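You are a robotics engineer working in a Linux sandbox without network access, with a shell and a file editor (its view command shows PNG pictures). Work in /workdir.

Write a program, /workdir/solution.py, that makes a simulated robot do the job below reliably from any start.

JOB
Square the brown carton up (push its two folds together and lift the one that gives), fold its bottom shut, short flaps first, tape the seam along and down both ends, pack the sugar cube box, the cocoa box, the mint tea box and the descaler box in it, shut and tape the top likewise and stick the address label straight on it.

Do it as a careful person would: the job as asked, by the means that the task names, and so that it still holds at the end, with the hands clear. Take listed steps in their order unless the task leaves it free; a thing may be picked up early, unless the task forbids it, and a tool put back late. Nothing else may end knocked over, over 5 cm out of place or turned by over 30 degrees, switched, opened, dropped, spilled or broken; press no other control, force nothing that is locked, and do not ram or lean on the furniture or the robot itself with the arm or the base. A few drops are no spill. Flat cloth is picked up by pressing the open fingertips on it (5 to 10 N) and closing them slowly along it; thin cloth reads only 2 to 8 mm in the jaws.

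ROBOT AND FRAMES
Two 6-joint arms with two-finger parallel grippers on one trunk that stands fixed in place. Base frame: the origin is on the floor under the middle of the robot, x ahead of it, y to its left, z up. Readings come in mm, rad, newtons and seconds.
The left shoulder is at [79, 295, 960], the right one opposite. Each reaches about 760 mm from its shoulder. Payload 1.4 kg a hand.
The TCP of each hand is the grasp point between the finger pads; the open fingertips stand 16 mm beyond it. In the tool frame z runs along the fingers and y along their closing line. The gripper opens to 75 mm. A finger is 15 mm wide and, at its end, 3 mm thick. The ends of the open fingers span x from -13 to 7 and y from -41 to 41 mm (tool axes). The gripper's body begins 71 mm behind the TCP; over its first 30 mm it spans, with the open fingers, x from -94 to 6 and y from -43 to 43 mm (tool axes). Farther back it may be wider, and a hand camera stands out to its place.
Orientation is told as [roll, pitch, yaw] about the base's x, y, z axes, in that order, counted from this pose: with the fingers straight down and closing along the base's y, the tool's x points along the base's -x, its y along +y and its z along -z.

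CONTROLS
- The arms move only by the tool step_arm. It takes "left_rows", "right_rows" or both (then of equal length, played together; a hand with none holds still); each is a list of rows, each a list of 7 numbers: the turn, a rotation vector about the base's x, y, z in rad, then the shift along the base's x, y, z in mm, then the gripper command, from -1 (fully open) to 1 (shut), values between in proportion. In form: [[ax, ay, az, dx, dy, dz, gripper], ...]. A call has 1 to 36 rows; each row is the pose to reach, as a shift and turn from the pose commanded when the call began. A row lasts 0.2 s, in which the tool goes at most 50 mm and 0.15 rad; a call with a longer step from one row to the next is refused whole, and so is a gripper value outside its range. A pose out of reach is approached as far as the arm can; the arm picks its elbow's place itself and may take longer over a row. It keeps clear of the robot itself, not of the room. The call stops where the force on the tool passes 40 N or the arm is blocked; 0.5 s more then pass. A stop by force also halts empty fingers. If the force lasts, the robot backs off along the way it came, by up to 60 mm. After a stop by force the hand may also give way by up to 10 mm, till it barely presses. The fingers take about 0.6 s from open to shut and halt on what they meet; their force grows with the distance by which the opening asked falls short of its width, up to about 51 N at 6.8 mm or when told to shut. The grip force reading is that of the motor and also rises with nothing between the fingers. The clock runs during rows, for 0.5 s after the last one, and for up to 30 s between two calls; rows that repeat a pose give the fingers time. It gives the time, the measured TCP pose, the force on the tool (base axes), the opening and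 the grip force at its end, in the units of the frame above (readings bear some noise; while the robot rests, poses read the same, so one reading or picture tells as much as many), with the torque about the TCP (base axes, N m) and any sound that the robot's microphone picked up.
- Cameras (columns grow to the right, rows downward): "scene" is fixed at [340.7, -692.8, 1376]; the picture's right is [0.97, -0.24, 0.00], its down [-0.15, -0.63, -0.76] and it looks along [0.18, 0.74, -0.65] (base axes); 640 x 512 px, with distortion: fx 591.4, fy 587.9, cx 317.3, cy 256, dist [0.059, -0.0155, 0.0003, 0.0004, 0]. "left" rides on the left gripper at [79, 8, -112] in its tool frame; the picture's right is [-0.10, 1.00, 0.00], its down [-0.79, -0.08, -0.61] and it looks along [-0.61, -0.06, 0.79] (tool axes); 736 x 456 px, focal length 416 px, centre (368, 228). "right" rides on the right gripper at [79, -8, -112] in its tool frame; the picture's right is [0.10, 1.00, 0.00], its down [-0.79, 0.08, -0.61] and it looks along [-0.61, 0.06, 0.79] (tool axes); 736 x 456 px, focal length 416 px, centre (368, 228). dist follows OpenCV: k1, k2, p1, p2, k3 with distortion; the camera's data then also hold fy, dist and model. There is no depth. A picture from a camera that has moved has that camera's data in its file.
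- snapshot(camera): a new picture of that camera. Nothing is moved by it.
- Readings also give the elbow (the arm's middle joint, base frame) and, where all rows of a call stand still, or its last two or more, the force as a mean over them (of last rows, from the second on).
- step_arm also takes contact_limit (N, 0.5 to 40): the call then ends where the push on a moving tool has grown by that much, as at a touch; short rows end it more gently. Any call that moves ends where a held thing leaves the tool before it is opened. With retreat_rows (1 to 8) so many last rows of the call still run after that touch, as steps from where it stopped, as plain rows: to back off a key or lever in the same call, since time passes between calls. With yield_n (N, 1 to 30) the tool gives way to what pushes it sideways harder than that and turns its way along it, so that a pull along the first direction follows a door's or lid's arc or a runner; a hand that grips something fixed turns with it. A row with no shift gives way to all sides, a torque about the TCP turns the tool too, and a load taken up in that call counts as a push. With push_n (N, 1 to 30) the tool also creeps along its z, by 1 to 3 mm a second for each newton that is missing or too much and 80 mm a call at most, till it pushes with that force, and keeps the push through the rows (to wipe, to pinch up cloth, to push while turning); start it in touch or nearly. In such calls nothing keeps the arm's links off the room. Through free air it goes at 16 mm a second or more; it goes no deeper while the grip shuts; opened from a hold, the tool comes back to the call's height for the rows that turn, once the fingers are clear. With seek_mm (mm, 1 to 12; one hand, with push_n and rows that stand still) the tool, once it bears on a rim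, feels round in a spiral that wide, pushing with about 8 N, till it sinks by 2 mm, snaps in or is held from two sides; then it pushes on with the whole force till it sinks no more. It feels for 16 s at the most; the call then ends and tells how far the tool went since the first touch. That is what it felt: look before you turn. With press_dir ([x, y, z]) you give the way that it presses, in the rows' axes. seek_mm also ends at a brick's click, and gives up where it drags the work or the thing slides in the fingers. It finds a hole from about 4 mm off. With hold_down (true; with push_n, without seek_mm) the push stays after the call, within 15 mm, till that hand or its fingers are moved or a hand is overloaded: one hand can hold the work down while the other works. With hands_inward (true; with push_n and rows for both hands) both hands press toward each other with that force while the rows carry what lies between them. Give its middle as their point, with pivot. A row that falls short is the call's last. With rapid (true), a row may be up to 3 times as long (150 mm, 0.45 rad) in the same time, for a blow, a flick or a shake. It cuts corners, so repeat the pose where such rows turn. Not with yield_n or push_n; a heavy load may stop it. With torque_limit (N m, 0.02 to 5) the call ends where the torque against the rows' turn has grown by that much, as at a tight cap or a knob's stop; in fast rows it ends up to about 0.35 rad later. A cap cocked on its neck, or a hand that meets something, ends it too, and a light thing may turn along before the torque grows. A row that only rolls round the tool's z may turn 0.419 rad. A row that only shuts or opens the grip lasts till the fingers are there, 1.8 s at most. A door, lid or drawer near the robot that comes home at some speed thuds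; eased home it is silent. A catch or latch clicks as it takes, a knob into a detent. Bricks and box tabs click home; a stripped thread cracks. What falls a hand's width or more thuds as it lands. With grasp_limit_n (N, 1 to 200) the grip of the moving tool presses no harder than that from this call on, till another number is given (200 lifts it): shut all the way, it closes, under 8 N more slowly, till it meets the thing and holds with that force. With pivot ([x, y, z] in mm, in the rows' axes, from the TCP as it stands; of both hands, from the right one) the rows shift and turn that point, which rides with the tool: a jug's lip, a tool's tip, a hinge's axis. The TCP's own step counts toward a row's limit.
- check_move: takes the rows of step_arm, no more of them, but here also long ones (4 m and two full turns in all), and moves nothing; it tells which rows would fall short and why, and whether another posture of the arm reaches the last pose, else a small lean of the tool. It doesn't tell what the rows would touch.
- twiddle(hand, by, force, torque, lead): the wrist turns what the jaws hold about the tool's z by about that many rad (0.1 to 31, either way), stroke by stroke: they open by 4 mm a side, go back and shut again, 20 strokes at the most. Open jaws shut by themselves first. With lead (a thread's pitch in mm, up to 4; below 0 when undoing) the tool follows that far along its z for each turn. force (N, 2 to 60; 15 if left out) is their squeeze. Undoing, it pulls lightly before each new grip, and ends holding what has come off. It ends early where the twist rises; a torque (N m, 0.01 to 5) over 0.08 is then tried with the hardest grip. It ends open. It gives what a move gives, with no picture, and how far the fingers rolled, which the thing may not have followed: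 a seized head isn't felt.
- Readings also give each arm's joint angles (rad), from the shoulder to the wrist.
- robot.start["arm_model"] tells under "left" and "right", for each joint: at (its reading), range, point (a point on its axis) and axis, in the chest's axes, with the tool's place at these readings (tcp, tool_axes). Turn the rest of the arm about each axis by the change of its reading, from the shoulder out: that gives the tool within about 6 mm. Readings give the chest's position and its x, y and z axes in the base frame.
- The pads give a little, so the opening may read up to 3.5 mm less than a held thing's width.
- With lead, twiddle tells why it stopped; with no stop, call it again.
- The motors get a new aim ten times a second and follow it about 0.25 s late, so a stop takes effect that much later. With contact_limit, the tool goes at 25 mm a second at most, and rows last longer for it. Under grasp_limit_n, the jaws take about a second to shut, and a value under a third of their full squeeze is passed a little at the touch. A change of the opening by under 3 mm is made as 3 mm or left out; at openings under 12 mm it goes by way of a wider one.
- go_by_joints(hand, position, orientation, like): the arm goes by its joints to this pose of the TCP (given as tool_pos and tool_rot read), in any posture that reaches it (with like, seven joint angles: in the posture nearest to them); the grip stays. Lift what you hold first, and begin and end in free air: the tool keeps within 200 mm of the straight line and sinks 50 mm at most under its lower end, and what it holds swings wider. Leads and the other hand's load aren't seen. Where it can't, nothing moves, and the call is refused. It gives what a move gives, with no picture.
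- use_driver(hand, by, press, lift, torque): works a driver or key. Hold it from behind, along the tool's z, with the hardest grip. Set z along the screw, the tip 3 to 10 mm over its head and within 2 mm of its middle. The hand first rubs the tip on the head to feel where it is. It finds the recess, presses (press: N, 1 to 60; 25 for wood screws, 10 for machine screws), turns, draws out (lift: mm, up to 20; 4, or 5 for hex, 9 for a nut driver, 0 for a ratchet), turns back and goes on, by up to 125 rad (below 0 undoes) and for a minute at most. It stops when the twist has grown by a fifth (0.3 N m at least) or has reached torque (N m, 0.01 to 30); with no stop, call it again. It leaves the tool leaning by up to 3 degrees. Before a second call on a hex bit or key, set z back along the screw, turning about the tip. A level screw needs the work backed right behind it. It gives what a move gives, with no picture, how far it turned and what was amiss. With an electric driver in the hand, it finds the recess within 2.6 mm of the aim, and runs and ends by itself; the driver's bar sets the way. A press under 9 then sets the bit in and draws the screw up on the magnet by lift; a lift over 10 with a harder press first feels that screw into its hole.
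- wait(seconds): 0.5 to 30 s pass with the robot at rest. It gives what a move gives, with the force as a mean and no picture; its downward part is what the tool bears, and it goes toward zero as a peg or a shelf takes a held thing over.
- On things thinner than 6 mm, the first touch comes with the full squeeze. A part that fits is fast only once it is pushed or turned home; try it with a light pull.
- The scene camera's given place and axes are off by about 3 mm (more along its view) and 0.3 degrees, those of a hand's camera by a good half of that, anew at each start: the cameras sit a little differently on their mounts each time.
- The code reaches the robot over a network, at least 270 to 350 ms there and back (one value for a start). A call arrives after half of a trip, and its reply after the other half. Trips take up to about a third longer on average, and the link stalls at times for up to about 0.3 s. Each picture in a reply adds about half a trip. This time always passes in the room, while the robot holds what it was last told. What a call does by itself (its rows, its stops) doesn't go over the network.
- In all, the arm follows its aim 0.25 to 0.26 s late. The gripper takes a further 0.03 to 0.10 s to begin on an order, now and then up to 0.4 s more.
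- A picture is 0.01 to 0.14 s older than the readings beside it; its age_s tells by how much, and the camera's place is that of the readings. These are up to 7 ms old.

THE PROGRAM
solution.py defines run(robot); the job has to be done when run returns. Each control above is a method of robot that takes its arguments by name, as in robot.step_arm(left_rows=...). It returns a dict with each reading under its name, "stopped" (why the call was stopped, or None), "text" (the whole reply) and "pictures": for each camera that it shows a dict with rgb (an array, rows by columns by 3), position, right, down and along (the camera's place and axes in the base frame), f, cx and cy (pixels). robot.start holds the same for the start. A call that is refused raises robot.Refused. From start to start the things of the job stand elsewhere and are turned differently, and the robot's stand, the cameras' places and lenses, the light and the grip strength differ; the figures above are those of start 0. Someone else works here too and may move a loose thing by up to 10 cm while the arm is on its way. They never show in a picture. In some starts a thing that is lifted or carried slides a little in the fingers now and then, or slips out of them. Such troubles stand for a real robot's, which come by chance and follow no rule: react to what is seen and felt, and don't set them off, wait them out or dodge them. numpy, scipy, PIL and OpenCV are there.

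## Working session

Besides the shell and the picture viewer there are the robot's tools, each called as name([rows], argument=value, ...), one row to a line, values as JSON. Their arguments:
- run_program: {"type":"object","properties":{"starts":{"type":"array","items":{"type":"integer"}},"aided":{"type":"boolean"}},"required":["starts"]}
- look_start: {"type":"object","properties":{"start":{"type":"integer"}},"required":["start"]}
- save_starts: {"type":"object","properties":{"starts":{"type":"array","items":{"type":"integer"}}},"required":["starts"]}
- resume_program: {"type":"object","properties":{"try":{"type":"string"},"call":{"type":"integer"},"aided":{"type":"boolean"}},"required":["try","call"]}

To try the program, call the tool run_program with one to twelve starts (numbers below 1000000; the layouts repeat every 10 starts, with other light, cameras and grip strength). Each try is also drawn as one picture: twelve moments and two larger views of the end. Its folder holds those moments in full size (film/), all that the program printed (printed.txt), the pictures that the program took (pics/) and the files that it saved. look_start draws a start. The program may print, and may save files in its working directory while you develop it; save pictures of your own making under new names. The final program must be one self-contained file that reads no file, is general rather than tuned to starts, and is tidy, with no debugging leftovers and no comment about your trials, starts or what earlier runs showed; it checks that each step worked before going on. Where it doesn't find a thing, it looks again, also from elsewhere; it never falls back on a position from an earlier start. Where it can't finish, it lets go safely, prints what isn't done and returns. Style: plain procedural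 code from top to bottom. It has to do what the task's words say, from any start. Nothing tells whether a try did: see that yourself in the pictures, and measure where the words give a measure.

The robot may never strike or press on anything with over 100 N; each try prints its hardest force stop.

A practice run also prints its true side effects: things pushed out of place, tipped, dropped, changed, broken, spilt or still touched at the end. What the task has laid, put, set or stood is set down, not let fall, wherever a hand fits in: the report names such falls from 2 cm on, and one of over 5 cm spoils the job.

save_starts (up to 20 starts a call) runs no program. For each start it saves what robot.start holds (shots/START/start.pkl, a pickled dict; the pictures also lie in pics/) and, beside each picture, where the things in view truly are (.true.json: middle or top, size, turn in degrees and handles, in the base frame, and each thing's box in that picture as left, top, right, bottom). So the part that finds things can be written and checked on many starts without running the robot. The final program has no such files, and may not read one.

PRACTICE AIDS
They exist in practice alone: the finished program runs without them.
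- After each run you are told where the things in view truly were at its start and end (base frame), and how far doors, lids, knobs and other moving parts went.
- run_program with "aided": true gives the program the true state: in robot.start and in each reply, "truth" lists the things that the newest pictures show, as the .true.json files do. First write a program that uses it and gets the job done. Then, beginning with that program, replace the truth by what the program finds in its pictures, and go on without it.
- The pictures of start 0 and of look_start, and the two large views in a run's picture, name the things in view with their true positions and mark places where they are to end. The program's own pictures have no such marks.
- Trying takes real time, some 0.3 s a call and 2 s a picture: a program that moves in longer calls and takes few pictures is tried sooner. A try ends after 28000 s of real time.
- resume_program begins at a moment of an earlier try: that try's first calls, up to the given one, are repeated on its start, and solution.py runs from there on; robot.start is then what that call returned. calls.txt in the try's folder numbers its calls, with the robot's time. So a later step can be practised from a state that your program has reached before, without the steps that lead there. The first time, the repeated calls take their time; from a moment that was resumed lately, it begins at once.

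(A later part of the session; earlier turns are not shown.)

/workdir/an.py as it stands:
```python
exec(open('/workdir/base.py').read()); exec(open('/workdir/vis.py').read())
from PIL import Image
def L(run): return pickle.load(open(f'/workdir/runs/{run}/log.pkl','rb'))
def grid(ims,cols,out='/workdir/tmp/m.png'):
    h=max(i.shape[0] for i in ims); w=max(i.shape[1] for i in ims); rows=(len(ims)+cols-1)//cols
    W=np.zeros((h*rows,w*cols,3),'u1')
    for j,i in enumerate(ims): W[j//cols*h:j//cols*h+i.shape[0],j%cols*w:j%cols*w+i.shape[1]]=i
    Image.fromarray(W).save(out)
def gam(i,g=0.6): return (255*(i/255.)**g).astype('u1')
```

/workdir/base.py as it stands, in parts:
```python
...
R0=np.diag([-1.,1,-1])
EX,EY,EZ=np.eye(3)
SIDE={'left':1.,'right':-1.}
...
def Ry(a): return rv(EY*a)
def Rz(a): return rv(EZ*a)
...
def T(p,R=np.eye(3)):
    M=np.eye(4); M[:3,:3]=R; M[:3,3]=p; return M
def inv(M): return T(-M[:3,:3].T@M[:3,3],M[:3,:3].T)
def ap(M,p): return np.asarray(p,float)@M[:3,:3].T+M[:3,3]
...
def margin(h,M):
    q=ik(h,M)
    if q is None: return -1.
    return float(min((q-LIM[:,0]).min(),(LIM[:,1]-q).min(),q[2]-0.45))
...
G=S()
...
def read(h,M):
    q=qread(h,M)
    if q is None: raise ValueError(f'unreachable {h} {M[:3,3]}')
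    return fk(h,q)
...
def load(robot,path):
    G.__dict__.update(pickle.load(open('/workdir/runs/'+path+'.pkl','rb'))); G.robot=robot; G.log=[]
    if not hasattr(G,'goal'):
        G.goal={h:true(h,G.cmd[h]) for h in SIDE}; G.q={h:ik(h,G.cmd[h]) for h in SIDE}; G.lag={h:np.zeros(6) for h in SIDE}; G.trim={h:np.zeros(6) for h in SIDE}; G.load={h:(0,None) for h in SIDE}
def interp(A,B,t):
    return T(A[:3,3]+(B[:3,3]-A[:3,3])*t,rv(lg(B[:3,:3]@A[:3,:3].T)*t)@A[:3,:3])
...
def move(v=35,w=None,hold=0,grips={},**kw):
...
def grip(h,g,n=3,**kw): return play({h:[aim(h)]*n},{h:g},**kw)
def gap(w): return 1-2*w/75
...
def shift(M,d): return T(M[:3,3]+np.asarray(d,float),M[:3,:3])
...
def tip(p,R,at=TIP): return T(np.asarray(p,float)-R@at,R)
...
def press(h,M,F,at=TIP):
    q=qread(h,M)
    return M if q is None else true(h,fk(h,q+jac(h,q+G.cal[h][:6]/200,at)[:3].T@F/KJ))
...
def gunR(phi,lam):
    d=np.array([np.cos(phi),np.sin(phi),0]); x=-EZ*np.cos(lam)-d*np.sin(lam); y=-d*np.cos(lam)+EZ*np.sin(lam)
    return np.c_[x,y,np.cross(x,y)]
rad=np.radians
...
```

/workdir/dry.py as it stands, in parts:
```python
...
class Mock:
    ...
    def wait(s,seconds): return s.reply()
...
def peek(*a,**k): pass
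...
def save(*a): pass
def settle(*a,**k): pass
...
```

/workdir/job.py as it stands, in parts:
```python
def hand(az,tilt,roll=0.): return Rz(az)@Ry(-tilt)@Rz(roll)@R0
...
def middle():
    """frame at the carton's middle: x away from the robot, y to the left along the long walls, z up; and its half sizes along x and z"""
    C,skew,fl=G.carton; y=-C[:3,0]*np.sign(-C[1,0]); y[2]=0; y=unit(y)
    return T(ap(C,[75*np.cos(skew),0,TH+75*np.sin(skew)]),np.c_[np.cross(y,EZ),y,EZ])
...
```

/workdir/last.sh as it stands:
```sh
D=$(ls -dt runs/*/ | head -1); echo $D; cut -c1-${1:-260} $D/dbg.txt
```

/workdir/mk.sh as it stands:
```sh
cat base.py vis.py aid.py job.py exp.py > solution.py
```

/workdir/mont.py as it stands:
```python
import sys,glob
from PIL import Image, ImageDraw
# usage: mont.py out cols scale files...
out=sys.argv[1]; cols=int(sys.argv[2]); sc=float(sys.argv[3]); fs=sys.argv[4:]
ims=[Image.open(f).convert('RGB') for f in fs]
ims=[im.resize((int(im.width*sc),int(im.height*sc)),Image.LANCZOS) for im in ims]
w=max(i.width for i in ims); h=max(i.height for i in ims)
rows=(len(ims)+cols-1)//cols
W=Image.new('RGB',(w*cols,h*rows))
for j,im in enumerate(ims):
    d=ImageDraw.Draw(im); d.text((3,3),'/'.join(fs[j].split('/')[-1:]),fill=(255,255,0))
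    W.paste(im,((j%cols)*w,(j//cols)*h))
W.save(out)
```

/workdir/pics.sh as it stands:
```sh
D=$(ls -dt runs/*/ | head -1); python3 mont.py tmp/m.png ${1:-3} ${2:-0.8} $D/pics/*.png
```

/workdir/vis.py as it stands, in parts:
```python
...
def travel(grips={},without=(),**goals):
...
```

```bash
cd /workdir; sh last.sh 200 | tail -14; sh pics.sh 4 0.6
```

```text
   settled 1 ('left', array([0.4, 0.4, 0.4])) ('right', array([-0.3,  0.5,  0.1]))
#98 t=217.6 L [473.9  94.7 871.2] e=[0.9 1.  0.7] r=[-0.2  0.1  0.3] F=[0.7 0.7 0.8] w=36.0/0.0; R [ 467.2 -157.8  871. ] e=[ 0.6 -0.7  0.4] r=[ 0.2 -0.  -0.4] F=[ 0.2  0.3 -0.1] w=36.0/0.1; 
#99 t=219.6 L [472.   92.5 871.7] e=[14.  18.3 -0.5] r=[-0.  -0.1  4.3] F=[0.5 8.8 0.1] w=36.0/0.0; R [ 464.6 -155.8  871. ] e=[ 10.9 -19.1  -0.4] r=[-0.2 -0.3 -4.2] F=[-0.7 -8.5  1. ] w=35.7/0.0; 
   TRUE clamped mid [491.  -35.3 828.6] u [ -3.4 -99.9  -0.1] w [99.9 -3.4  0.1] skew 90 flaps [ 0. -0.  0. -0.  0. -0.  0.  0.] 10 0.7
#101 t=224.3 L [477.4  96.1 944.5] e=[10.  18.1 -9.3] r=[0.9 1.2 3.7] F=[-2.6  8.  -0.6] w=36.0/0.1; R [ 471.5 -151.2  953.8] e=[  6.4 -18.5  -0.5] r=[-0.5 -0.4 -2.8] F=[-5.5 -5.2  0.7] w=36.0/0.3; 
   TRUE  mid [467.6 -31.4 903.2] u [ -3.1 -99.9   3.6] w [ 84.4  -4.6 -53.4] skew 89 flaps [ 0. -0.  0. -0.  0. -0.  0. -0.] 12 0.8
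#103 t=228.4 L [480.6 100.5 952.3] e=[ 8.7 18.6 -5.2] r=[0.7 1.  2.9] F=[-4.7  4.8  0.3] w=36.0/0.0; R [ 477.1 -146.6  958.4] e=[  5.9 -18.5   0.6] r=[ 0.2 -0.3 -2.4] F=[-4.5 -5.2 -0.4] w=36.0/0.1; 
   TRUE  mid [448.2 -26.7 922.1] u [ -2.9 -99.9   2. ] w [ 44.8  -3.1 -89.3] skew 91 flaps [ 0. -0.  0. -0.  0. -0.  0. -0.] 12 0.7
#105 t=232.1 L [475.6 103.7 916. ] e=[ 8.3 17.4 -3.8] r=[ 0.7 -0.   2.6] F=[-3.7  6.4  0.1] w=36.0/0.1; R [ 476.7 -143.7  922.2] e=[  8.7 -18.9   2.8] r=[ 0.2 -0.9 -2.6] F=[-0.8 -5.7  0.7] w=36.0/0.0;
   TRUE  mid [433.4 -24.  903.4] u [ -1.6 -99.9   3.1] w [  2.1  -3.2 -99.9] skew 92 flaps [ 0. -0.  0. -0.  0. -0.  0. -0.] 12 0.8
#107 t=235.2 L [472.8 104.8 891.1] e=[ 5.4 18.4 -2.8] r=[0.4 1.2 2.7] F=[-3.6  5.4  2.5] w=36.0/0.0; R [ 474.6 -143.2  895.3] e=[  6.6 -18.3   1.9] r=[ 0.1  0.1 -2.7] F=[-0.8 -7.4  1.6] w=36.0/0.0; 
   TRUE down mid [431.  -22.9 878.4] u [  -1.7 -100.     2.3] w [  -0.    -2.3 -100. ] skew 92 flaps [ 0. -0.  0. -0.  1. -0.  0. -0.] 12 0.8
#109 t=238.2 L [474.5 120.4 910.8] e=[-1.6  0.3 -5. ] r=[ 0.3  0.8 -0. ] F=[ 0.5 -1.5 -3. ] w=36.0/0.1; R [ 475.2 -159.6  913.2] e=[-1.   0.6 -2.7] r=[-0.1  0.2 -0. ] F=[ 1.   1.1 -2.4] w=36.0/0.1; 
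   TRUE rest mid [430.  -22.5 876.3] u [  -1.8 -100.    -0. ] w [   0.1    0.  -100. ] skew 91 flaps [ 0. -0.  0. -0.  1. -0.  0. -0.] 11 0.9
```

View /workdir/tmp/m.png

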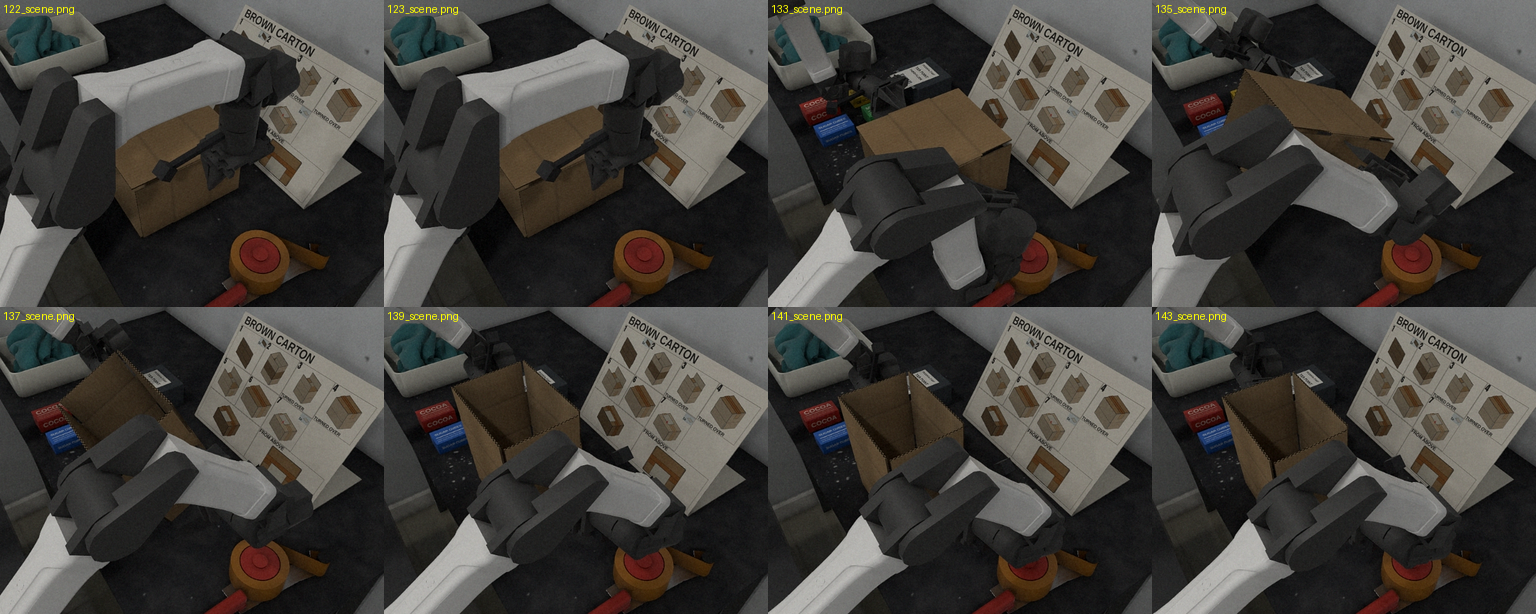

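```bash
cd /workdir; cat >> job.py <<'E'
def touch(p,n,R,w=0.):
    """hand pose whose fingertips, centred on p, just reach the plane through p with the outward normal n"""
    m=R.T@n
    return tip(p+n*(abs(m[0])*10+abs(m[1])*(w/2+3.3)),R)
def fold_short(amax,hold):
    M=middle()
    def at(h,a,r=52,off=0.):
        s=SIDE[h]; e=np.array([0,-s*np.sin(a),np.cos(a)]); n=np.array([0,s*np.cos(a),np.sin(a)])
        R=hand(-s*1.3,np.interp(a,[0,1.2,2.3],[1.05,0.8,0.5]))
        return touch(ap(M,[0,s*106.6,47]+e*r+n*(1.6+off)),M[:3,:3]@n,M[:3,:3]@R)
    travel(**{h:at(h,0,55,25) for h in SIDE},grips={h:1 for h in SIDE})
    move(**{h:at(h,0,55,8) for h in SIDE},v=12); settle('left','right')
    for a0,a1 in ((0,45),(45,90),(90,amax)):
        move(**{h:[at(h,a) for a in rad(np.linspace(a0,a1,6))] for h in SIDE},v=8,hold=1); peek(a1)
    wait(hold)
    move(**{h:[at(h,a) for a in rad(np.linspace(amax,60,6))]+[at(h,rad(60),52,40)] for h in SIDE},v=10); peek('rest')
E
cat > exp.py <<'E'
def run(robot):
    load(robot,'040_start2/st_stand'); peek()
    fold_short(130,10); wait(20); peek(); save('short')
E
sh mk.sh; python3 dry.py; grep -E "tumble|travel" tmp/dry/dbg.txt
```

```text
dry ok, calls 119 worst (0.12180893613931354, 'right', 111, array([-0.1,  1. ,  1.3,  1.4,  0.3,  1.1]))
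travel left 1 lack 0
travel right 1 lack 0
```

resume_program(try="040_start2", call=110, aided=true)

```text
start 2: the program ran to its end; ended at 306 s after 18 calls; force stops 0; side effects: none; picture: runs/041_start2/film.png
truly, at the start (base frame, mm): brown carton middle [455.0, 44.0, 752.0], turned -90.0 degrees; sugar cube box middle [360.0, 244.0, 768.0], turned 0.0 degrees; brown carton inside top [410.0, 44.0, 828.0], turned -90.0 degrees; cocoa box middle [360.0, 344.0, 770.0], turned 0.0 degrees; mint tea box middle [485.0, 244.0, 770.0], turned 0.0 degrees; descaler box middle [485.0, 344.0, 765.0], turned 0.0 degrees; address label middle [614.0, 269.0, 825.0], turned -90.0 degrees; brown carton front bottom flap middle [366.0, 44.0, 752.0], turned to 0.0 degrees (shut 90.0, open 0.0); brown carton left bottom flap middle [370.0, 74.0, 758.0], turned to 0.0 degrees (shut 90.0, open 0.0); brown carton back bottom flap middle [366.0, -106.0, 761.0], turned to 0.0 degrees (shut 90.0, open 0.0); brown carton right bottom flap middle [370.0, -136.0, 754.0], turned to -0.0 degrees (shut 90.0, open 0.0); brown carton left wall middle [455.0, 74.0, 758.0], turned to 2.0 degrees (shut 90.0, open 0.0); brown carton back wall middle [455.0, -106.0, 761.0], turned to 178.0 degrees (shut 90.0, open 0.0); brown carton right wall middle [455.0, -136.0, 754.0], turned to 2.0 degrees (shut 90.0, open 0.0); brown carton left top flap middle [540.0, 74.0, 758.0], turned to 0.0 degrees (shut 90.0, open 0.0); brown carton front top flap middle [544.0, 44.0, 752.0], turned to 0.0 degrees (shut 90.0, open 0.0)
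truly, at the end (base frame, mm): brown carton middle [350.0, -25.0, 876.0], turned -91.0 degrees; sugar cube box middle [360.0, 244.0, 768.0], turned 0.0 degrees; brown carton inside top [427.0, -26.0, 921.0], turned -91.0 degrees; brown carton left bottom flap middle [428.0, 49.0, 943.0], turned to 59.2 degrees (shut 90.0, open 0.0); brown carton right bottom flap middle [425.0, -98.0, 942.0], turned to 61.1 degrees (shut 90.0, open 0.0); brown carton right wall middle [426.0, -132.0, 876.0], turned to 90.7 degrees (shut 90.0, open 0.0); brown carton left wall middle [428.0, 82.0, 876.0], turned to 90.7 degrees (shut 90.0, open 0.0); brown carton front bottom flap middle [350.0, -25.0, 965.0], turned to 0.0 degrees (shut 90.0, open 0.0); brown carton back bottom flap middle [504.0, -25.0, 965.0], turned to 0.0 degrees (shut 90.0, open 0.0); brown carton back wall middle [504.0, -25.0, 876.0], turned to 89.3 degrees (shut 90.0, open 0.0); brown carton left top flap middle [428.0, 82.0, 792.0], turned to -0.0 degrees (shut 90.0, open 0.0); brown carton right top flap middle [425.0, -132.0, 792.0], turned to -0.0 degrees (shut 90.0, open 0.0); brown carton front top flap middle [351.0, -25.0, 788.0], turned to 1.8 degrees (shut 90.0, open 0.0); red tape gun middle [479.0, -331.0, 779.0], turned 0.0 degrees; carton leaflet middle [790.0, -61.0, 883.0], turned -90.0 degrees
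truly, parts that move: brown carton front bottom flap turns from 90 (shut) to 0 (open) degrees: 0 at the start, 0 to 0 on the way, 0 at the end; brown carton left bottom flap turns from 90 (shut) to 0 (open) degrees: 0 at the start, 0 to 99.7 on the way, 59.2 at the end; brown carton back bottom flap turns from 90 (shut) to 0 (open) degrees: 0 at the start, 0 to 0 on the way, 0 at the end; brown carton right bottom flap turns from 90 (shut) to 0 (open) degrees: -0 at the start, -0 to 102.9 on the way, 61.1 at the end; brown carton left wall turns from 90 (shut) to 0 (open) degrees: 2 at the start, 2 to 91.2 on the way, 90.7 at the end; brown carton back wall turns from 90 (shut) to 0 (open) degrees: 178 at the start, 87.6 to 178 on the way, 89.3 at the end; brown carton right wall turns from 90 (shut) to 0 (open) degrees: 2 at the start, 2 to 92.4 on the way, 90.7 at the end; brown carton left top flap turns from 90 (shut) to 0 (open) degrees: 0 at the start, 0 to 0 on the way, -0 at the end
SAVED short call 128
```

```bash
cd /workdir; sh last.sh 200 | tail -14; sh pics.sh 4 0.6
```

```text
   TRUE  mid [430.  -22.5 876.3] u [  -1.8 -100.    -0. ] w [   0.1    0.  -100. ] skew 91 flaps [ 0. -0.  0. -0.  1. -0.  0. -0.] 11 0.9
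travel left 1 lack 0
travel right 1 lack 0
#114 t=256.2 L [428.8 115.  981.2] e=[ 0.5  0.7 -2.4] r=[0.1 0.3 0.2] F=[-1.5  1.6  1.9] w=0.0/40.7; R [ 422.8 -159.6  980.5] e=[-0.7 -0.6 -3.2] r=[-0.1  0.5 -0. ] F=[ 4.5 -1.8  0.3] w=0.0/41.9; 
   settled 2 ('left', array([0.2, 0.3, 0.1])) ('right', array([-0.2,  0.7,  1. ]))
#118 t=263.1 L [436.2  79.1 974.9] e=[ 8.5 15.5  4.7] r=[ 2.  -1.5  2.9] F=[-3.4  6.  -1.6] w=0.0/41.5; R [ 432.2 -125.6  970.8] e=[  7.5 -17.2   0.6] r=[-2.9 -1.6 -2.9] F=[-1.3 -6.8  1.8] w=0.0/41.3;
   TRUE 45 mid [429.5 -24.6 876.4] u [  -1.3 -100.    -0.1] w [  -0.     0.1 -100. ] skew 91 flaps [ 0. 21.  0. -0.  1. -0.  0. -0.] 11 0.8
#120 t=266.2 L [438.2  54.7 958. ] e=[10.3 10.4 16.4] r=[ 0.5 -3.1  1.8] F=[-4.4  6.5  2.8] w=0.0/41.1; R [ 434.2 -101.7  955.1] e=[  8.7 -12.6  13.5] r=[-1.3 -2.6 -2. ] F=[-2.2 -5.8  3.9] w=0.0/41.8;
   TRUE 90 mid [430.9 -24.6 876.4] u [  -1.3 -100.    -0. ] w [  -0.1    0.  -100. ] skew 91 flaps [ 0. 59.  0. 60. -0. -0.  1. -0.] 12 0.8
#122 t=268.9 L [438.8  46.9 932.6] e=[10.3 -0.1 21.6] r=[-1.1 -3.5  0.5] F=[-0.8  1.5  4.1] w=0.0/41.7; R [435.1 -93.3 929.8] e=[ 9.1 -1.4 18.7] r=[ 0.7 -3.3 -0.6] F=[-2.6 -3.5  3.4] w=0.0/41.4; 
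   TRUE 130 mid [430.9 -24.5 876.4] u [  -1.3 -100.     0. ] w [  -0.1   -0.  -100. ] skew 91 flaps [  0. 103.   0.  99.  -0.  -0.   1.  -0.] 12 0.8
#125 t=284.2 L [428.8  74.8 998.4] e=[ 0.7 -0.3  1.4] r=[-0.2 -0.4 -0. ] F=[ 3.7 -1.3 -0.8] w=0.0/41.8; R [ 423.6 -119.1  996.6] e=[-1.1  0.8 -0.4] r=[-0.3  0.  -0. ] F=[ 0.8  2.4 -1.7] w=0.0/41.7; 
   TRUE rest mid [426.8 -25.  876.4] u [  -1.2 -100.     0. ] w [  -0.   -0. -100.] skew 91 flaps [ 0. 61.  0. 59.  2. -0. -0. -0.] 12 0.7
   TRUE  mid [426.8 -25.  876.4] u [  -1.2 -100.     0. ] w [  -0.   -0. -100.] skew 91 flaps [ 0. 61.  0. 59.  2. -0. -0. -0.] 12 0.7
```

View /workdir/tmp/m.png

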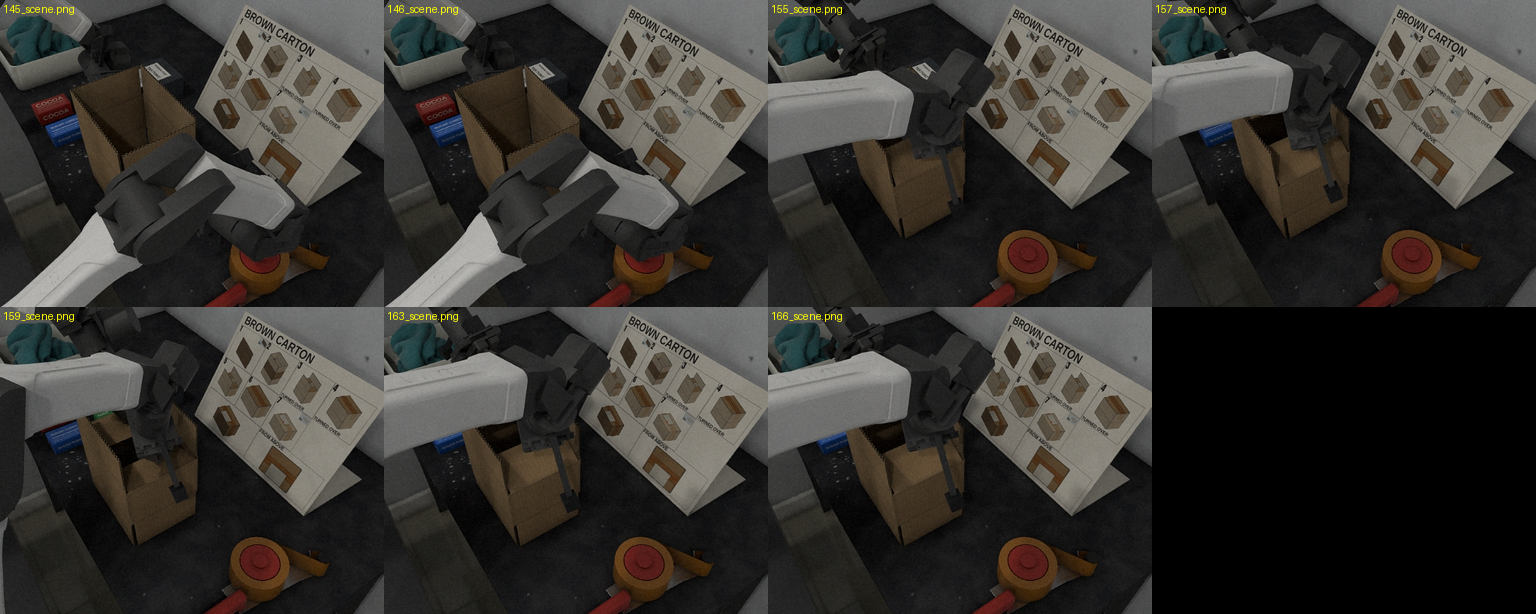

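```bash
cd /workdir; cat > exp.py <<'E'
def run(robot):
    load(robot,'041_start2/st_short'); peek()
    M=middle()
    def at(h,a,r=60,off=0.,F=0.):
        s=SIDE[h]; e=np.array([0,-s*np.sin(a),np.cos(a)]); n=np.array([0,s*np.cos(a),np.sin(a)])
        R=hand(-s*1.3,np.interp(a,[0,1.2,2.3],[1.05,0.8,0.5]))
        return press(h,touch(ap(M,[0,s*106.6,47]+e*r+n*(1.6+off)),M[:3,:3]@n,M[:3,:3]@R),-M[:3,:3]@n*F)
    move(**{h:at(h,rad(60),off=8) for h in SIDE})
    for hold in (0,10,30,60,150,300):
        move(**{h:[at(h,rad(a),F=F) for a,F in ((60,0),(75,1),(90,3),(105,3.5))] for h in SIDE},v=10,hold=1,quiet=True)
        for k in range(0,hold,30): wait(min(30,hold-k))
        peek('held %d'%hold)
        move(**{h:[at(h,rad(90),F=0),at(h,rad(60),off=8)] for h in SIDE},v=14,quiet=True); peek('rest')
    wait(30); peek()
E
sh mk.sh; python3 dry.py
```

```text
dry ok, calls 161 worst (0.7448239666821774, 'right', 131, array([ 0.4,  0.4,  1.7,  0.8,  1.1, -0.8]))
```

resume_program(try="041_start2", call=128, aided=true)

```text
start 2: the program ran to its end; ended at 938 s after 47 calls; force stops 0; side effects: none; picture: runs/042_start2/film.png
truly, at the start (base frame, mm): brown carton middle [455.0, 44.0, 752.0], turned -90.0 degrees; sugar cube box middle [360.0, 244.0, 768.0], turned 0.0 degrees; brown carton inside top [410.0, 44.0, 828.0], turned -90.0 degrees; cocoa box middle [360.0, 344.0, 770.0], turned 0.0 degrees; mint tea box middle [485.0, 244.0, 770.0], turned 0.0 degrees; descaler box middle [485.0, 344.0, 765.0], turned 0.0 degrees; address label middle [614.0, 269.0, 825.0], turned -90.0 degrees; brown carton front bottom flap middle [366.0, 44.0, 752.0], turned to 0.0 degrees (shut 90.0, open 0.0); brown carton left bottom flap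 middle [370.0, 74.0, 758.0], turned to 0.0 degrees (shut 90.0, open 0.0); brown carton back bottom flap middle [366.0, -106.0, 761.0], turned to 0.0 degrees (shut 90.0, open 0.0); brown carton right bottom flap middle [370.0, -136.0, 754.0], turned to -0.0 degrees (shut 90.0, open 0.0); brown carton left wall middle [455.0, 74.0, 758.0], turned to 2.0 degrees (shut 90.0, open 0.0); brown carton back wall middle [455.0, -106.0, 761.0], turned to 178.0 degrees (shut 90.0, open 0.0); brown carton right wall middle [455.0, -136.0, 754.0], turned to 2.0 degrees (shut 90.0, open 0.0); brown carton left top flap middle [540.0, 74.0, 758.0], turned to 0.0 degrees (shut 90.0, open 0.0); brown carton front top flap middle [544.0, 44.0, 752.0], turned to 0.0 degrees (shut 90.0, open 0.0)
truly, at the end (base frame, mm): brown carton middle [352.0, -25.0, 876.0], turned -90.0 degrees; sugar cube box middle [360.0, 244.0, 768.0], turned 0.0 degrees; brown carton left bottom flap middle [429.0, 48.0, 941.0], turned to 61.6 degrees (shut 90.0, open 0.0); brown carton right bottom flap middle [428.0, -98.0, 941.0], turned to 61.9 degrees (shut 90.0, open 0.0); brown carton front bottom flap middle [352.0, -25.0, 965.0], turned to 0.0 degrees (shut 90.0, open 0.0); brown carton right wall middle [428.0, -132.0, 876.0], turned to 90.2 degrees (shut 90.0, open 0.0); brown carton left wall middle [430.0, 82.0, 876.0], turned to 90.2 degrees (shut 90.0, open 0.0); brown carton back bottom flap middle [505.0, -25.0, 965.0], turned to 0.0 degrees (shut 90.0, open 0.0); brown carton back wall middle [505.0, -25.0, 876.0], turned to 89.8 degrees (shut 90.0, open 0.0); brown carton left top flap middle [430.0, 82.0, 792.0], turned to -0.0 degrees (shut 90.0, open 0.0); brown carton right top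 flap middle [428.0, -132.0, 792.0], turned to -0.0 degrees (shut 90.0, open 0.0); brown carton front top flap middle [352.0, -25.0, 788.0], turned to 0.5 degrees (shut 90.0, open 0.0); brown carton back top flap middle [505.0, -25.0, 788.0], turned to 0.6 degrees (shut 90.0, open 0.0); red tape gun middle [479.0, -331.0, 779.0], turned 0.0 degrees; carton leaflet middle [790.0, -61.0, 883.0], turned -90.0 degrees
truly, parts that move: brown carton front bottom flap turns from 90 (shut) to 0 (open) degrees: 0 at the start, 0 to 0 on the way, 0 at the end; brown carton left bottom flap turns from 90 (shut) to 0 (open) degrees: 0 at the start, 0 to 103.4 on the way, 61.6 at the end; brown carton back bottom flap turns from 90 (shut) to 0 (open) degrees: 0 at the start, 0 to 0 on the way, 0 at the end; brown carton right bottom flap turns from 90 (shut) to 0 (open) degrees: -0 at the start, -0 to 104 on the way, 61.9 at the end; brown carton left wall turns from 90 (shut) to 0 (open) degrees: 2 at the start, 2 to 91.2 on the way, 90.2 at the end; brown carton back wall turns from 90 (shut) to 0 (open) degrees: 178 at the start, 88.8 to 178 on the way, 89.8 at the end; brown carton right wall turns from 90 (shut) to 0 (open) degrees: 2 at the start, 2 to 91.2 on the way, 90.2 at the end; brown carton left top flap turns from 90 (shut) to 0 (open) degrees: 0 at the start, 0 to 0 on the way, -0 at the end
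```

```bash
cd /workdir; sh last.sh 200 | sed 's/ u \[.*skew/ skew/'
```

```text
runs/042_start2/
   TRUE  mid [426.8 -25.  876.4] skew 91 flaps [ 0. 61.  0. 59.  2. -0. -0. -0.] 12 0.7
#130 t=307.5 L [424.7  48.6 981.2] e=[ 0.7 -1.1  7.8] r=[-0.4 -1.  -0.2] F=[0.9 1.1 3.1] w=0.0/41.3; R [421.9 -98.8 975.8] e=[-0.3  0.7  2.3] r=[ 0.  -0.7  0.1] F=[ 3.7 -1.1  3.4] w=0.0/41.4; 
   TRUE held 0 mid [427.3 -25.  876.4] skew 91 flaps [  0. 102.   0. 100.   2.  -0.   0.  -0.] 12 0.8
   TRUE rest mid [428.2 -25.  876.4] skew 91 flaps [ 0. 61.  0. 59.  1. -0.  1. -0.] 12 0.7
   TRUE held 10 mid [428.2 -25.  876.4] skew 91 flaps [  0. 102.   0. 100.   1.  -0.   1.  -0.] 12 0.7
   TRUE rest mid [428.2 -25.  876.4] skew 91 flaps [ 0. 61.  0. 59.  1. -0.  1. -0.] 12 0.7
   TRUE held 30 mid [428.2 -24.9 876.4] skew 91 flaps [  0. 102.   0. 101.   1.  -0.   1.  -0.] 12 0.8
   TRUE rest mid [428.5 -24.9 876.4] skew 91 flaps [ 0. 61.  0. 60.  1. -0.  1. -0.] 12 0.8
   TRUE held 60 mid [428.3 -24.9 876.4] skew 90 flaps [  0. 102.   0. 101.   1.  -0.   1.  -0.] 12 0.8
   TRUE rest mid [428.6 -24.9 876.4] skew 90 flaps [ 0. 61.  0. 60.  1. -0.  1. -0.] 12 0.8
   TRUE held 150 mid [428.7 -25.1 876.4] skew 90 flaps [  0. 103.   0. 101.   1.  -0.   1.  -0.] 12 0.7
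   TRUE rest mid [428.8 -24.9 876.4] skew 90 flaps [ 0. 61.  0. 60.  1. -0.  1. -0.] 12 0.8
   TRUE held 300 mid [428.7 -25.  876.4] skew 90 flaps [  0. 104.   0. 103.   0.  -0.   1.  -0.] 12 0.8
   TRUE rest mid [428.7 -25.  876.3] skew 90 flaps [ 0. 62.  0. 62.  0. -0.  1. -0.] 12 0.8
   TRUE  mid [428.7 -25.  876.3] skew 90 flaps [ 0. 62.  0. 62.  0. -0.  1. -0.] 12 0.8
```

```bash
cd /workdir; ls runs/ | head -22 | tr '\n' ' '; for r in 011 012 013 014 015 016 017 018; do echo $r $(ls runs/${r}_*/pics | wc -l); done; sed -n '/^def run/,$p' runs/015_start2/solution.py | cut -c1-220; sed -n '/^def run/,$p' runs/013_start2/solution.py | cut -c1-220; ls runs/013_start2/pics runs/015_start2/pics | tr '\n' ' '
```

```text
002_start1 003_start0 004_start0 005_start14 005_start2 005_start4 005_start7 006_start2 007_start2 008_start2 009_start2 010_start2 011_start2 012_start2 013_start2 014_start13 014_start2 015_start2 016_start2 017_start1 017_start5 017_start6 011 30
012 16
013 12
014 15
015 12
016 8
017 79
018 10
def run(robot):
    load(robot,'013_start2/st_gun'); GP=G.GP; RO=inv(GP)[:3,3]
    G.load['right']=(4.5,ap(inv(GP),[-125,50,0]))
    R=gunR(np.pi,rad(35)); g=lambda x,z,R=R: T([x,-110,z],R)@GP
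    move(right=g(540,820),v=15); settle('right',at=RO); log(G.trim['right']*1000)
    # left holds carton
    RL=Rx(0.0)@Ry(-0.2)@R0
    jmove(left=tip([450,100,800],RL),grips={'left':1}); move(left=tip([450,100,757],RL),v=10); move(left=press('left',tip([450,100,757],RL),[0,0,-15]),v=10)
    move(right=g(540,780),v=8); settle('right',at=RO); snap('right'); tell()
    pr=lambda x,F: press('right',g(x,774),F,RO)
    move(right=pr(540,[0,0,-6]),v=6,hold=3); log('roller',tipof('right',RO)); snap('right'); tell()
    for x in (500,460,420,380):
        move(right=pr(x,[-2,0,-6]),v=8,hold=1); log('roller',tipof('right',RO))
    snap('right'); tell(); snap('scene'); say('carton')
    move(right=g(380,800),v=8,hold=1); log('roller',tipof('right',RO)); snap('right'); tell()
    save('t1'); dump()
def run(robot):
    load(robot,'006_start2/st_cal')
    home('right','left')
    GUN=T([479+141.5,-331-51,779.]); G.GP=GP=T([-196.5,32.5,-7],Ry(-rad(35))@R0)
    M=GUN@GP
    jmove(right=shift(M,[0,0,80]),grips={'right':gap(50)})
    move(right=shift(M,[0,0,10]),v=15); settle(right=shift(M,[0,0,10])); move(right=shift(aim('right'),[0,0,-10]),v=5); settle(right=M)
    snap('right')
    grip('right',1,5); snap('right'); say('gun')
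    move(right=shift(aim('right'),[0,0,100]),v=10,hold=2); snap('right'); tell(); log('expect',ap(here('right')@inv(GP),[-141.5,51,0]))
    wait(5); snap('right'); tell()
    R=gunR(np.pi,rad(35))
    jmove(right=T([540,-130,762+12+60],R)@GP); snap('right'); tell(); log('expect',ap(here('right')@inv(GP),[-141.5,51,0]))
    snap('scene')
    save('gun'); dump()
runs/013_start2/pics: 074_right.json 074_right.png 077_right.json 077_right.png 080_right.json 080_right.png 083_right.json 083_right.png 085_right.json 085_right.png 086_scene.json 086_scene.png  runs/015_start2/pics: 087_scene.json 087_scene.png 101_right.json 101_right.png 103_right.json 103_right.png 109_right.json 109_right.png 110_scene.json 110_scene.png 112_right.json 112_right.png 
```

```bash
cd /workdir; python3 -c "
exec(open('an.py').read())
f=['013_start2/pics/074_right','013_start2/pics/085_right','013_start2/pics/086_scene','015_start2/pics/110_scene']
ims=[gam(np.array(Image.open('runs/'+x+'.png').convert('RGB'))) for x in f]
a=gam(np.array(Image.open('runs/041_start2/pics/166_scene.png').convert('RGB')))[360:512,380:620]
b=gam(np.array(Image.open('runs/037_start2/pics/161_scene.png').convert('RGB')))[60:330,360:640]
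ims+=[cv2.resize(a,None,fx=3,fy=3,interpolation=cv2.INTER_CUBIC),cv2.resize(b,None,fx=1.9,fy=1.9,interpolation=cv2.INTER_CUBIC)]
grid(ims,2)"
```

```text
(no output)
```

View /workdir/tmp/m.png

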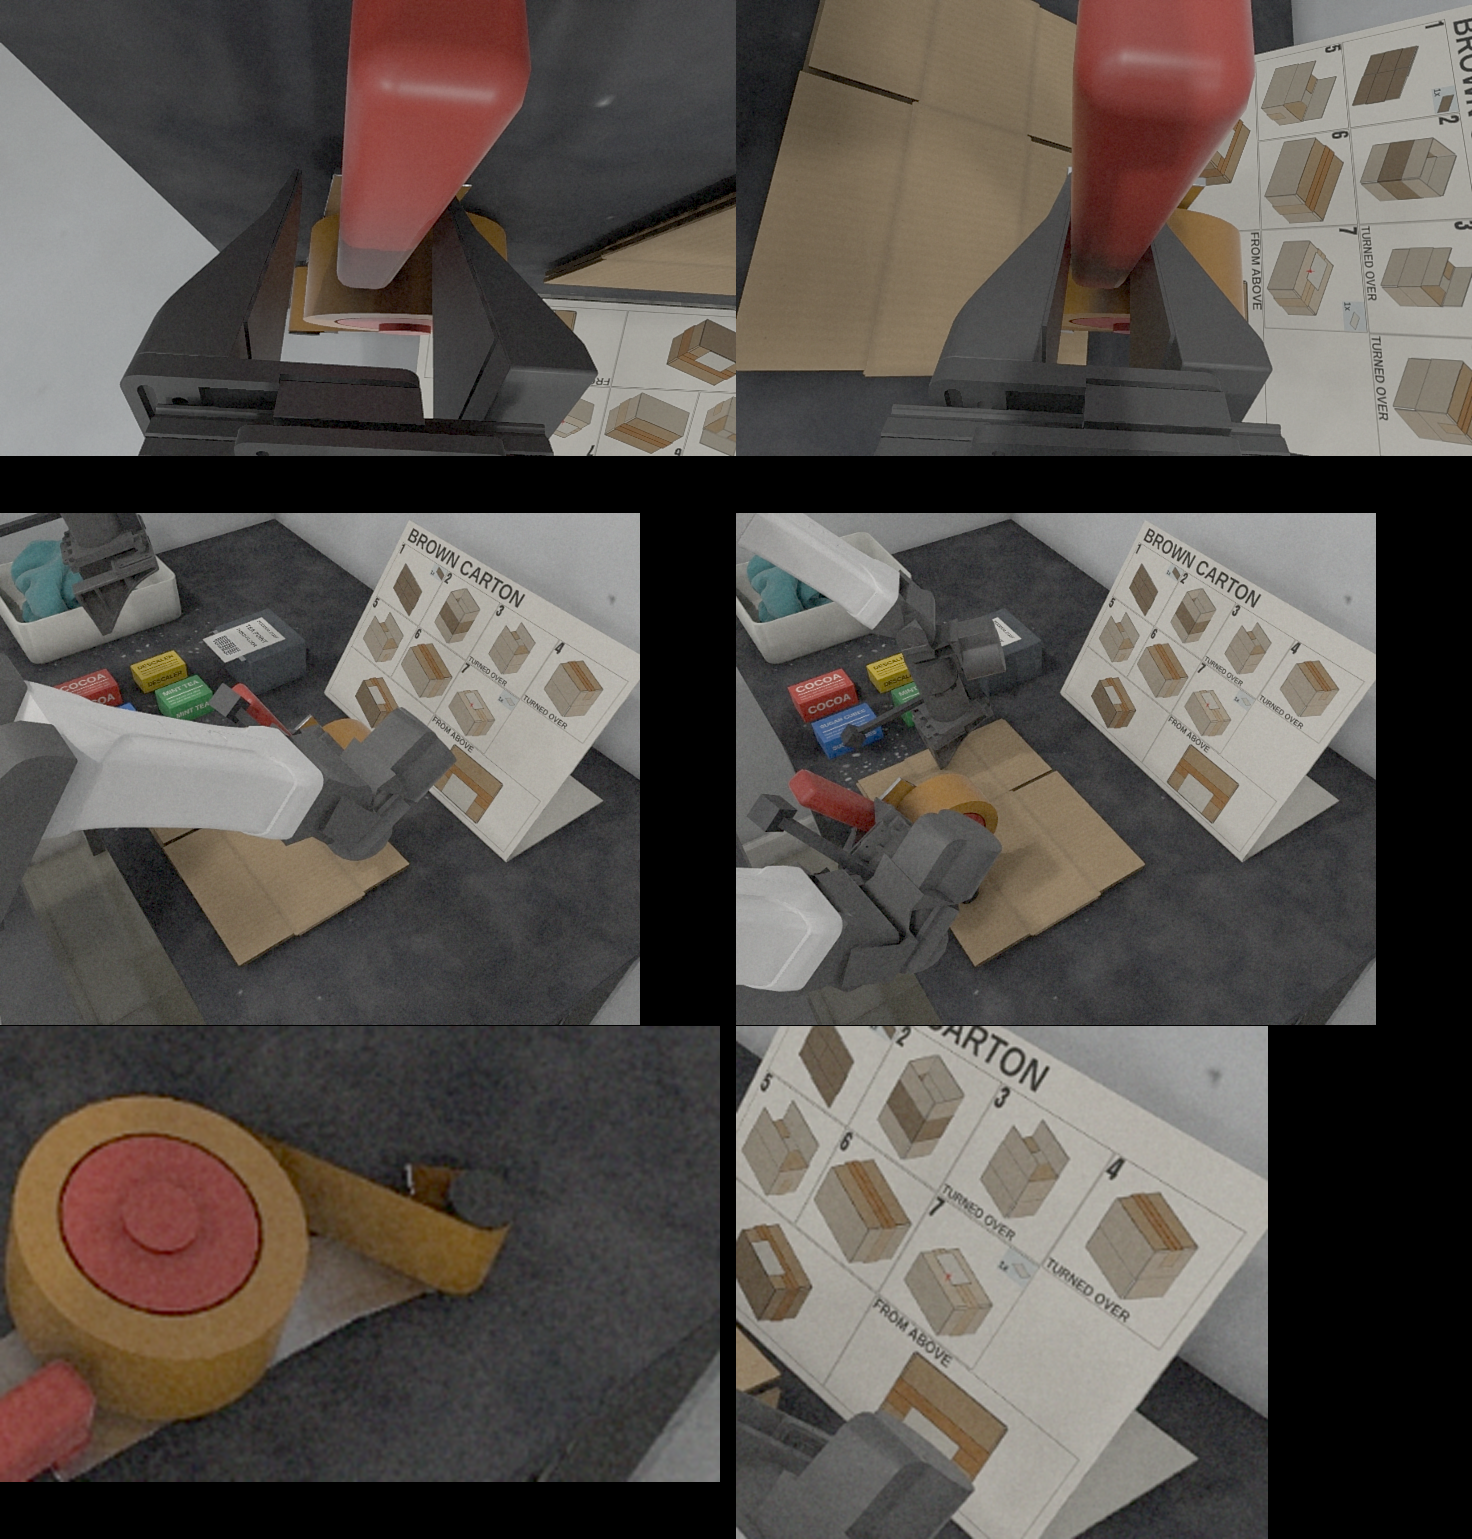

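```bash
cd /workdir; cat > t.py <<'E'
exec(open('an.py').read()); exec(open('job.py').read())
def GPf(t,flip=True): return T([-185,32.5,-7],Ry(-rad(t))@R0@Rz(np.pi*flip))
path=[(-122,-55,3),(-120,12,5),(0,12,20),(108,12,45),(121,0,52),(121,-50,55),(125,-50,30)]
for t in (0,20,35,50):
  for phi in (90,110,130,150):
    row=[]
    for xc,yc in ((430,-30),(430,-90),(480,-30),(480,-90)):
        d=np.array([np.cos(rad(phi)),np.sin(rad(phi)),0]); ms=[]
        for zt in (854,929):
            ms.append(min(margin('right',T(np.array([xc,yc,zt+z])+d*s,gunR(rad(phi),rad(l)))@GPf(t)) for s,z,l in path))
        row.append('%.2f/%.2f'%tuple(ms))
    print(t,phi,row)
# regrip
for gx,gy in ((479,-331),(430,-331),(529,-331),(430,-462),(529,-462)):
  for t in (20,35,50):
    print(gx,gy,t,[(a,round(min(margin('right',T([gx+36,gy+8,779+dz],Rz(rad(a)))@T([105.5,-59,0])@GPf(t,f)) for f in(0,1) for dz in(0,60)),2)) for a in (30,40,50,60,70,80)])
E
python3 t.py
```

```text
0 90 ['0.22/-0.05', '0.24/0.36', '-1.00/-1.00', '0.42/0.45']
0 110 ['0.42/0.56', '0.42/0.58', '0.46/0.65', '0.45/0.69']
0 130 ['0.32/0.59', '0.18/0.51', '0.35/0.61', '0.21/0.52']
0 150 ['0.04/0.46', '-0.10/0.25', '0.07/0.47', '-0.07/0.30']
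20 90 ['-1.00/-1.00', '-1.00/-1.00', '-1.00/-1.00', '-1.00/-1.00']
20 110 ['0.32/0.10', '0.34/0.34', '0.39/-1.00', '0.43/0.43']
20 130 ['0.52/0.52', '0.54/0.54', '0.63/0.63', '0.66/0.66']
20 150 ['0.62/0.74', '0.37/0.52', '0.62/0.43', '0.40/0.45']
35 90 ['-1.00/-1.00', '-1.00/-1.00', '-1.00/-1.00', '-1.00/-1.00']
35 110 ['-1.00/-1.00', '-0.06/-1.00', '-1.00/-1.00', '-1.00/-1.00']
35 130 ['0.41/0.41', '0.42/0.42', '0.48/0.38', '0.50/0.45']
35 150 ['0.59/0.17', '0.59/0.24', '0.31/-1.00', '0.37/-1.00']
50 90 ['-1.00/-1.00', '-1.00/-1.00', '-1.00/-1.00', '-1.00/-1.00']
50 110 ['-1.00/-1.00', '-1.00/-1.00', '-1.00/-1.00', '-1.00/-1.00']
50 130 ['-1.00/-1.00', '0.43/0.08', '-1.00/-1.00', '0.36/-1.00']
50 150 ['0.09/-1.00', '0.27/-1.00', '-1.00/-1.00', '-1.00/-1.00']
479 -331 20 [(30, -0.18), (40, 0.03), (50, 0.23), (60, 0.41), (70, 0.47), (80, 0.28)]
479 -331 35 [(30, -0.16), (40, 0.07), (50, 0.29), (60, 0.5), (70, 0.45), (80, 0.13)]
479 -331 50 [(30, -0.21), (40, 0.06), (50, 0.33), (60, 0.59), (70, 0.34), (80, -1.0)]
430 -331 20 [(30, -0.12), (40, 0.1), (50, 0.29), (60, 0.47), (70, 0.54), (80, 0.37)]
430 -331 35 [(30, -0.08), (40, 0.16), (50, 0.38), (60, 0.58), (70, 0.42), (80, 0.24)]
430 -331 50 [(30, -0.09), (40, 0.19), (50, 0.45), (60, 0.51), (70, 0.26), (80, 0.05)]
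529 -331 20 [(30, -0.24), (40, -0.02), (50, 0.18), (60, 0.37), (70, 0.24), (80, -1.0)]
529 -331 35 [(30, -0.23), (40, -0.0), (50, 0.22), (60, 0.43), (70, 0.25), (80, -1.0)]
529 -331 50 [(30, -0.29), (40, -0.04), (50, 0.23), (60, 0.5), (70, 0.06), (80, -1.0)]
430 -462 20 [(30, 0.21), (40, 0.4), (50, 0.56), (60, 0.41), (70, 0.2), (80, -1.0)]
430 -462 35 [(30, 0.28), (40, 0.48), (50, 0.5), (60, 0.3), (70, -0.08), (80, -1.0)]
430 -462 50 [(30, 0.32), (40, 0.58), (50, 0.36), (60, 0.1), (70, -1.0), (80, -1.0)]
529 -462 20 [(30, 0.05), (40, 0.24), (50, 0.04), (60, -1.0), (70, -1.0), (80, -1.0)]
529 -462 35 [(30, 0.07), (40, 0.29), (50, 0.27), (60, -1.0), (70, -1.0), (80, -1.0)]
529 -462 50 [(30, 0.05), (40, 0.32), (50, 0.3), (60, -1.0), (70, -1.0), (80, -1.0)]
```

```bash
cd /workdir; python3 - <<'E'
s=open('job.py').read()
a=s.index("def fold_short(")
s=s[:a]+'''def fold_short(amax):
    M=middle()
    def at(h,a,F=0.,off=0.,r=60):
        a=rad(a); s=SIDE[h]; e=np.array([0,-s*np.sin(a),np.cos(a)]); n=M[:3,:3]@[0,s*np.cos(a),np.sin(a)]
        R=M[:3,:3]@hand(-s*1.3,np.interp(a,[0,1.2,2.3],[1.05,0.8,0.5]))
        return press(h,touch(ap(M,[0,s*106.6,47]+e*r)+n*(1.6+off),n,R),-n*F)
    if G.carton[2][1]<0.5:
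        travel(**{h:at(h,0,0,25) for h in SIDE},grips={h:1 for h in SIDE})
        move(**{h:at(h,0,0,8) for h in SIDE},v=12); settle('left','right')
        move(**{h:[at(h,a,min(4,a/10)) for a in range(0,61,10)] for h in SIDE},v=10)
    move(**{h:[at(h,a,4) for a in np.linspace(70,amax,7)] for h in SIDE},v=10,hold=6); peek('held')
    move(**{h:[at(h,amax-20,2),at(h,amax-42),at(h,amax-42,0,30),shift(at(h,80,0,40),[0,SIDE[h]*30,50])] for h in SIDE},v=10); peek('rest')
def fold_long():
    M=middle()
    def at(h,a,F=0.,off=0.,r=58):
        a=rad(a); s=SIDE[h]; e=np.array([-s*np.sin(a),0,np.cos(a)]); n=M[:3,:3]@[s*np.cos(a),0,np.sin(a)]
        R=M[:3,:3]@hand(-s*(np.pi/2+0.05*s-0.25*(s<0)),0.75)
        return press(h,touch(ap(M,[s*76.6,s*6,50.5]+e*r)+n*(1.6+off),n,R),-n*F)
    travel(**{h:at(h,0,0,25) for h in SIDE},grips={h:1 for h in SIDE})
    move(**{h:at(h,0,0,12) for h in SIDE},v=12); settle('left','right')
    for A in (range(0,31,10),range(40,61,10),range(70,91,10)):
        move(**{h:[at(h,a,min(5.5,a/7.5)) for a in A] for h in SIDE},v=8,hold=2); peek('held')
    move(**{h:[at(h,70,2.5),at(h,48),shift(at(h,48,0,20),[0,SIDE[h]*30,40])] for h in SIDE},v=10); peek('rest')
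GUNBALLS=np.array([(0,0,0,30),(-50,15,0,38),(-105,59,0,62),(-180,32,0,22),(-230,32,0,22),(-280,32,0,22)],float)
NATURAL=T([-196.5,32.5,-7],Ry(-rad(35))@R0); FLIPPED=T([-190,32.5,-7],R0@Rz(np.pi))
def gunpose():
    M,_=G.things['red tape gun']; return M@T([141.5,-51,0])
def take_gun(GP):
    M=gunpose()@GP
    travel(right=shift(M,EZ*70),grips={'right':gap(50)}); move(right=shift(M,EZ*12),v=15); settle('right'); move(right=M,v=5); settle('right')
    grip('right',1,5); G.GP=GP; G.load['right']=(4.5,ap(inv(GP),[-125,50,0])); G.bulk['right']=np.c_[ap(inv(GP),GUNBALLS[:,:3]),GUNBALLS[:,3]]
    move(right=shift(M,EZ*25),v=8); G.things.pop('red tape gun')
def lay_gun(P):
    M=P@G.GP; move(right=shift(M,EZ*25),v=12); settle('right'); move(right=shift(M,EZ*3),v=5)
    G.load['right']=(0,None); G.bulk['right']=None; move(right=M,v=4,hold=2); grip('right',gap(50),4); move(right=shift(M,EZ*70),v=15)
    G.things['red tape gun']=(P@T([-141.5,51,0]),np.array([307,125,58.]))
E
grep -c "def fold_long" job.py; python3 - <<'E'
E

```

```text
0  File "<stdin>", line 3
    s=s[:a]+'''def fold_short(amax):
            ^
SyntaxError: unterminated triple-quoted string literal (detected at line 38)
```

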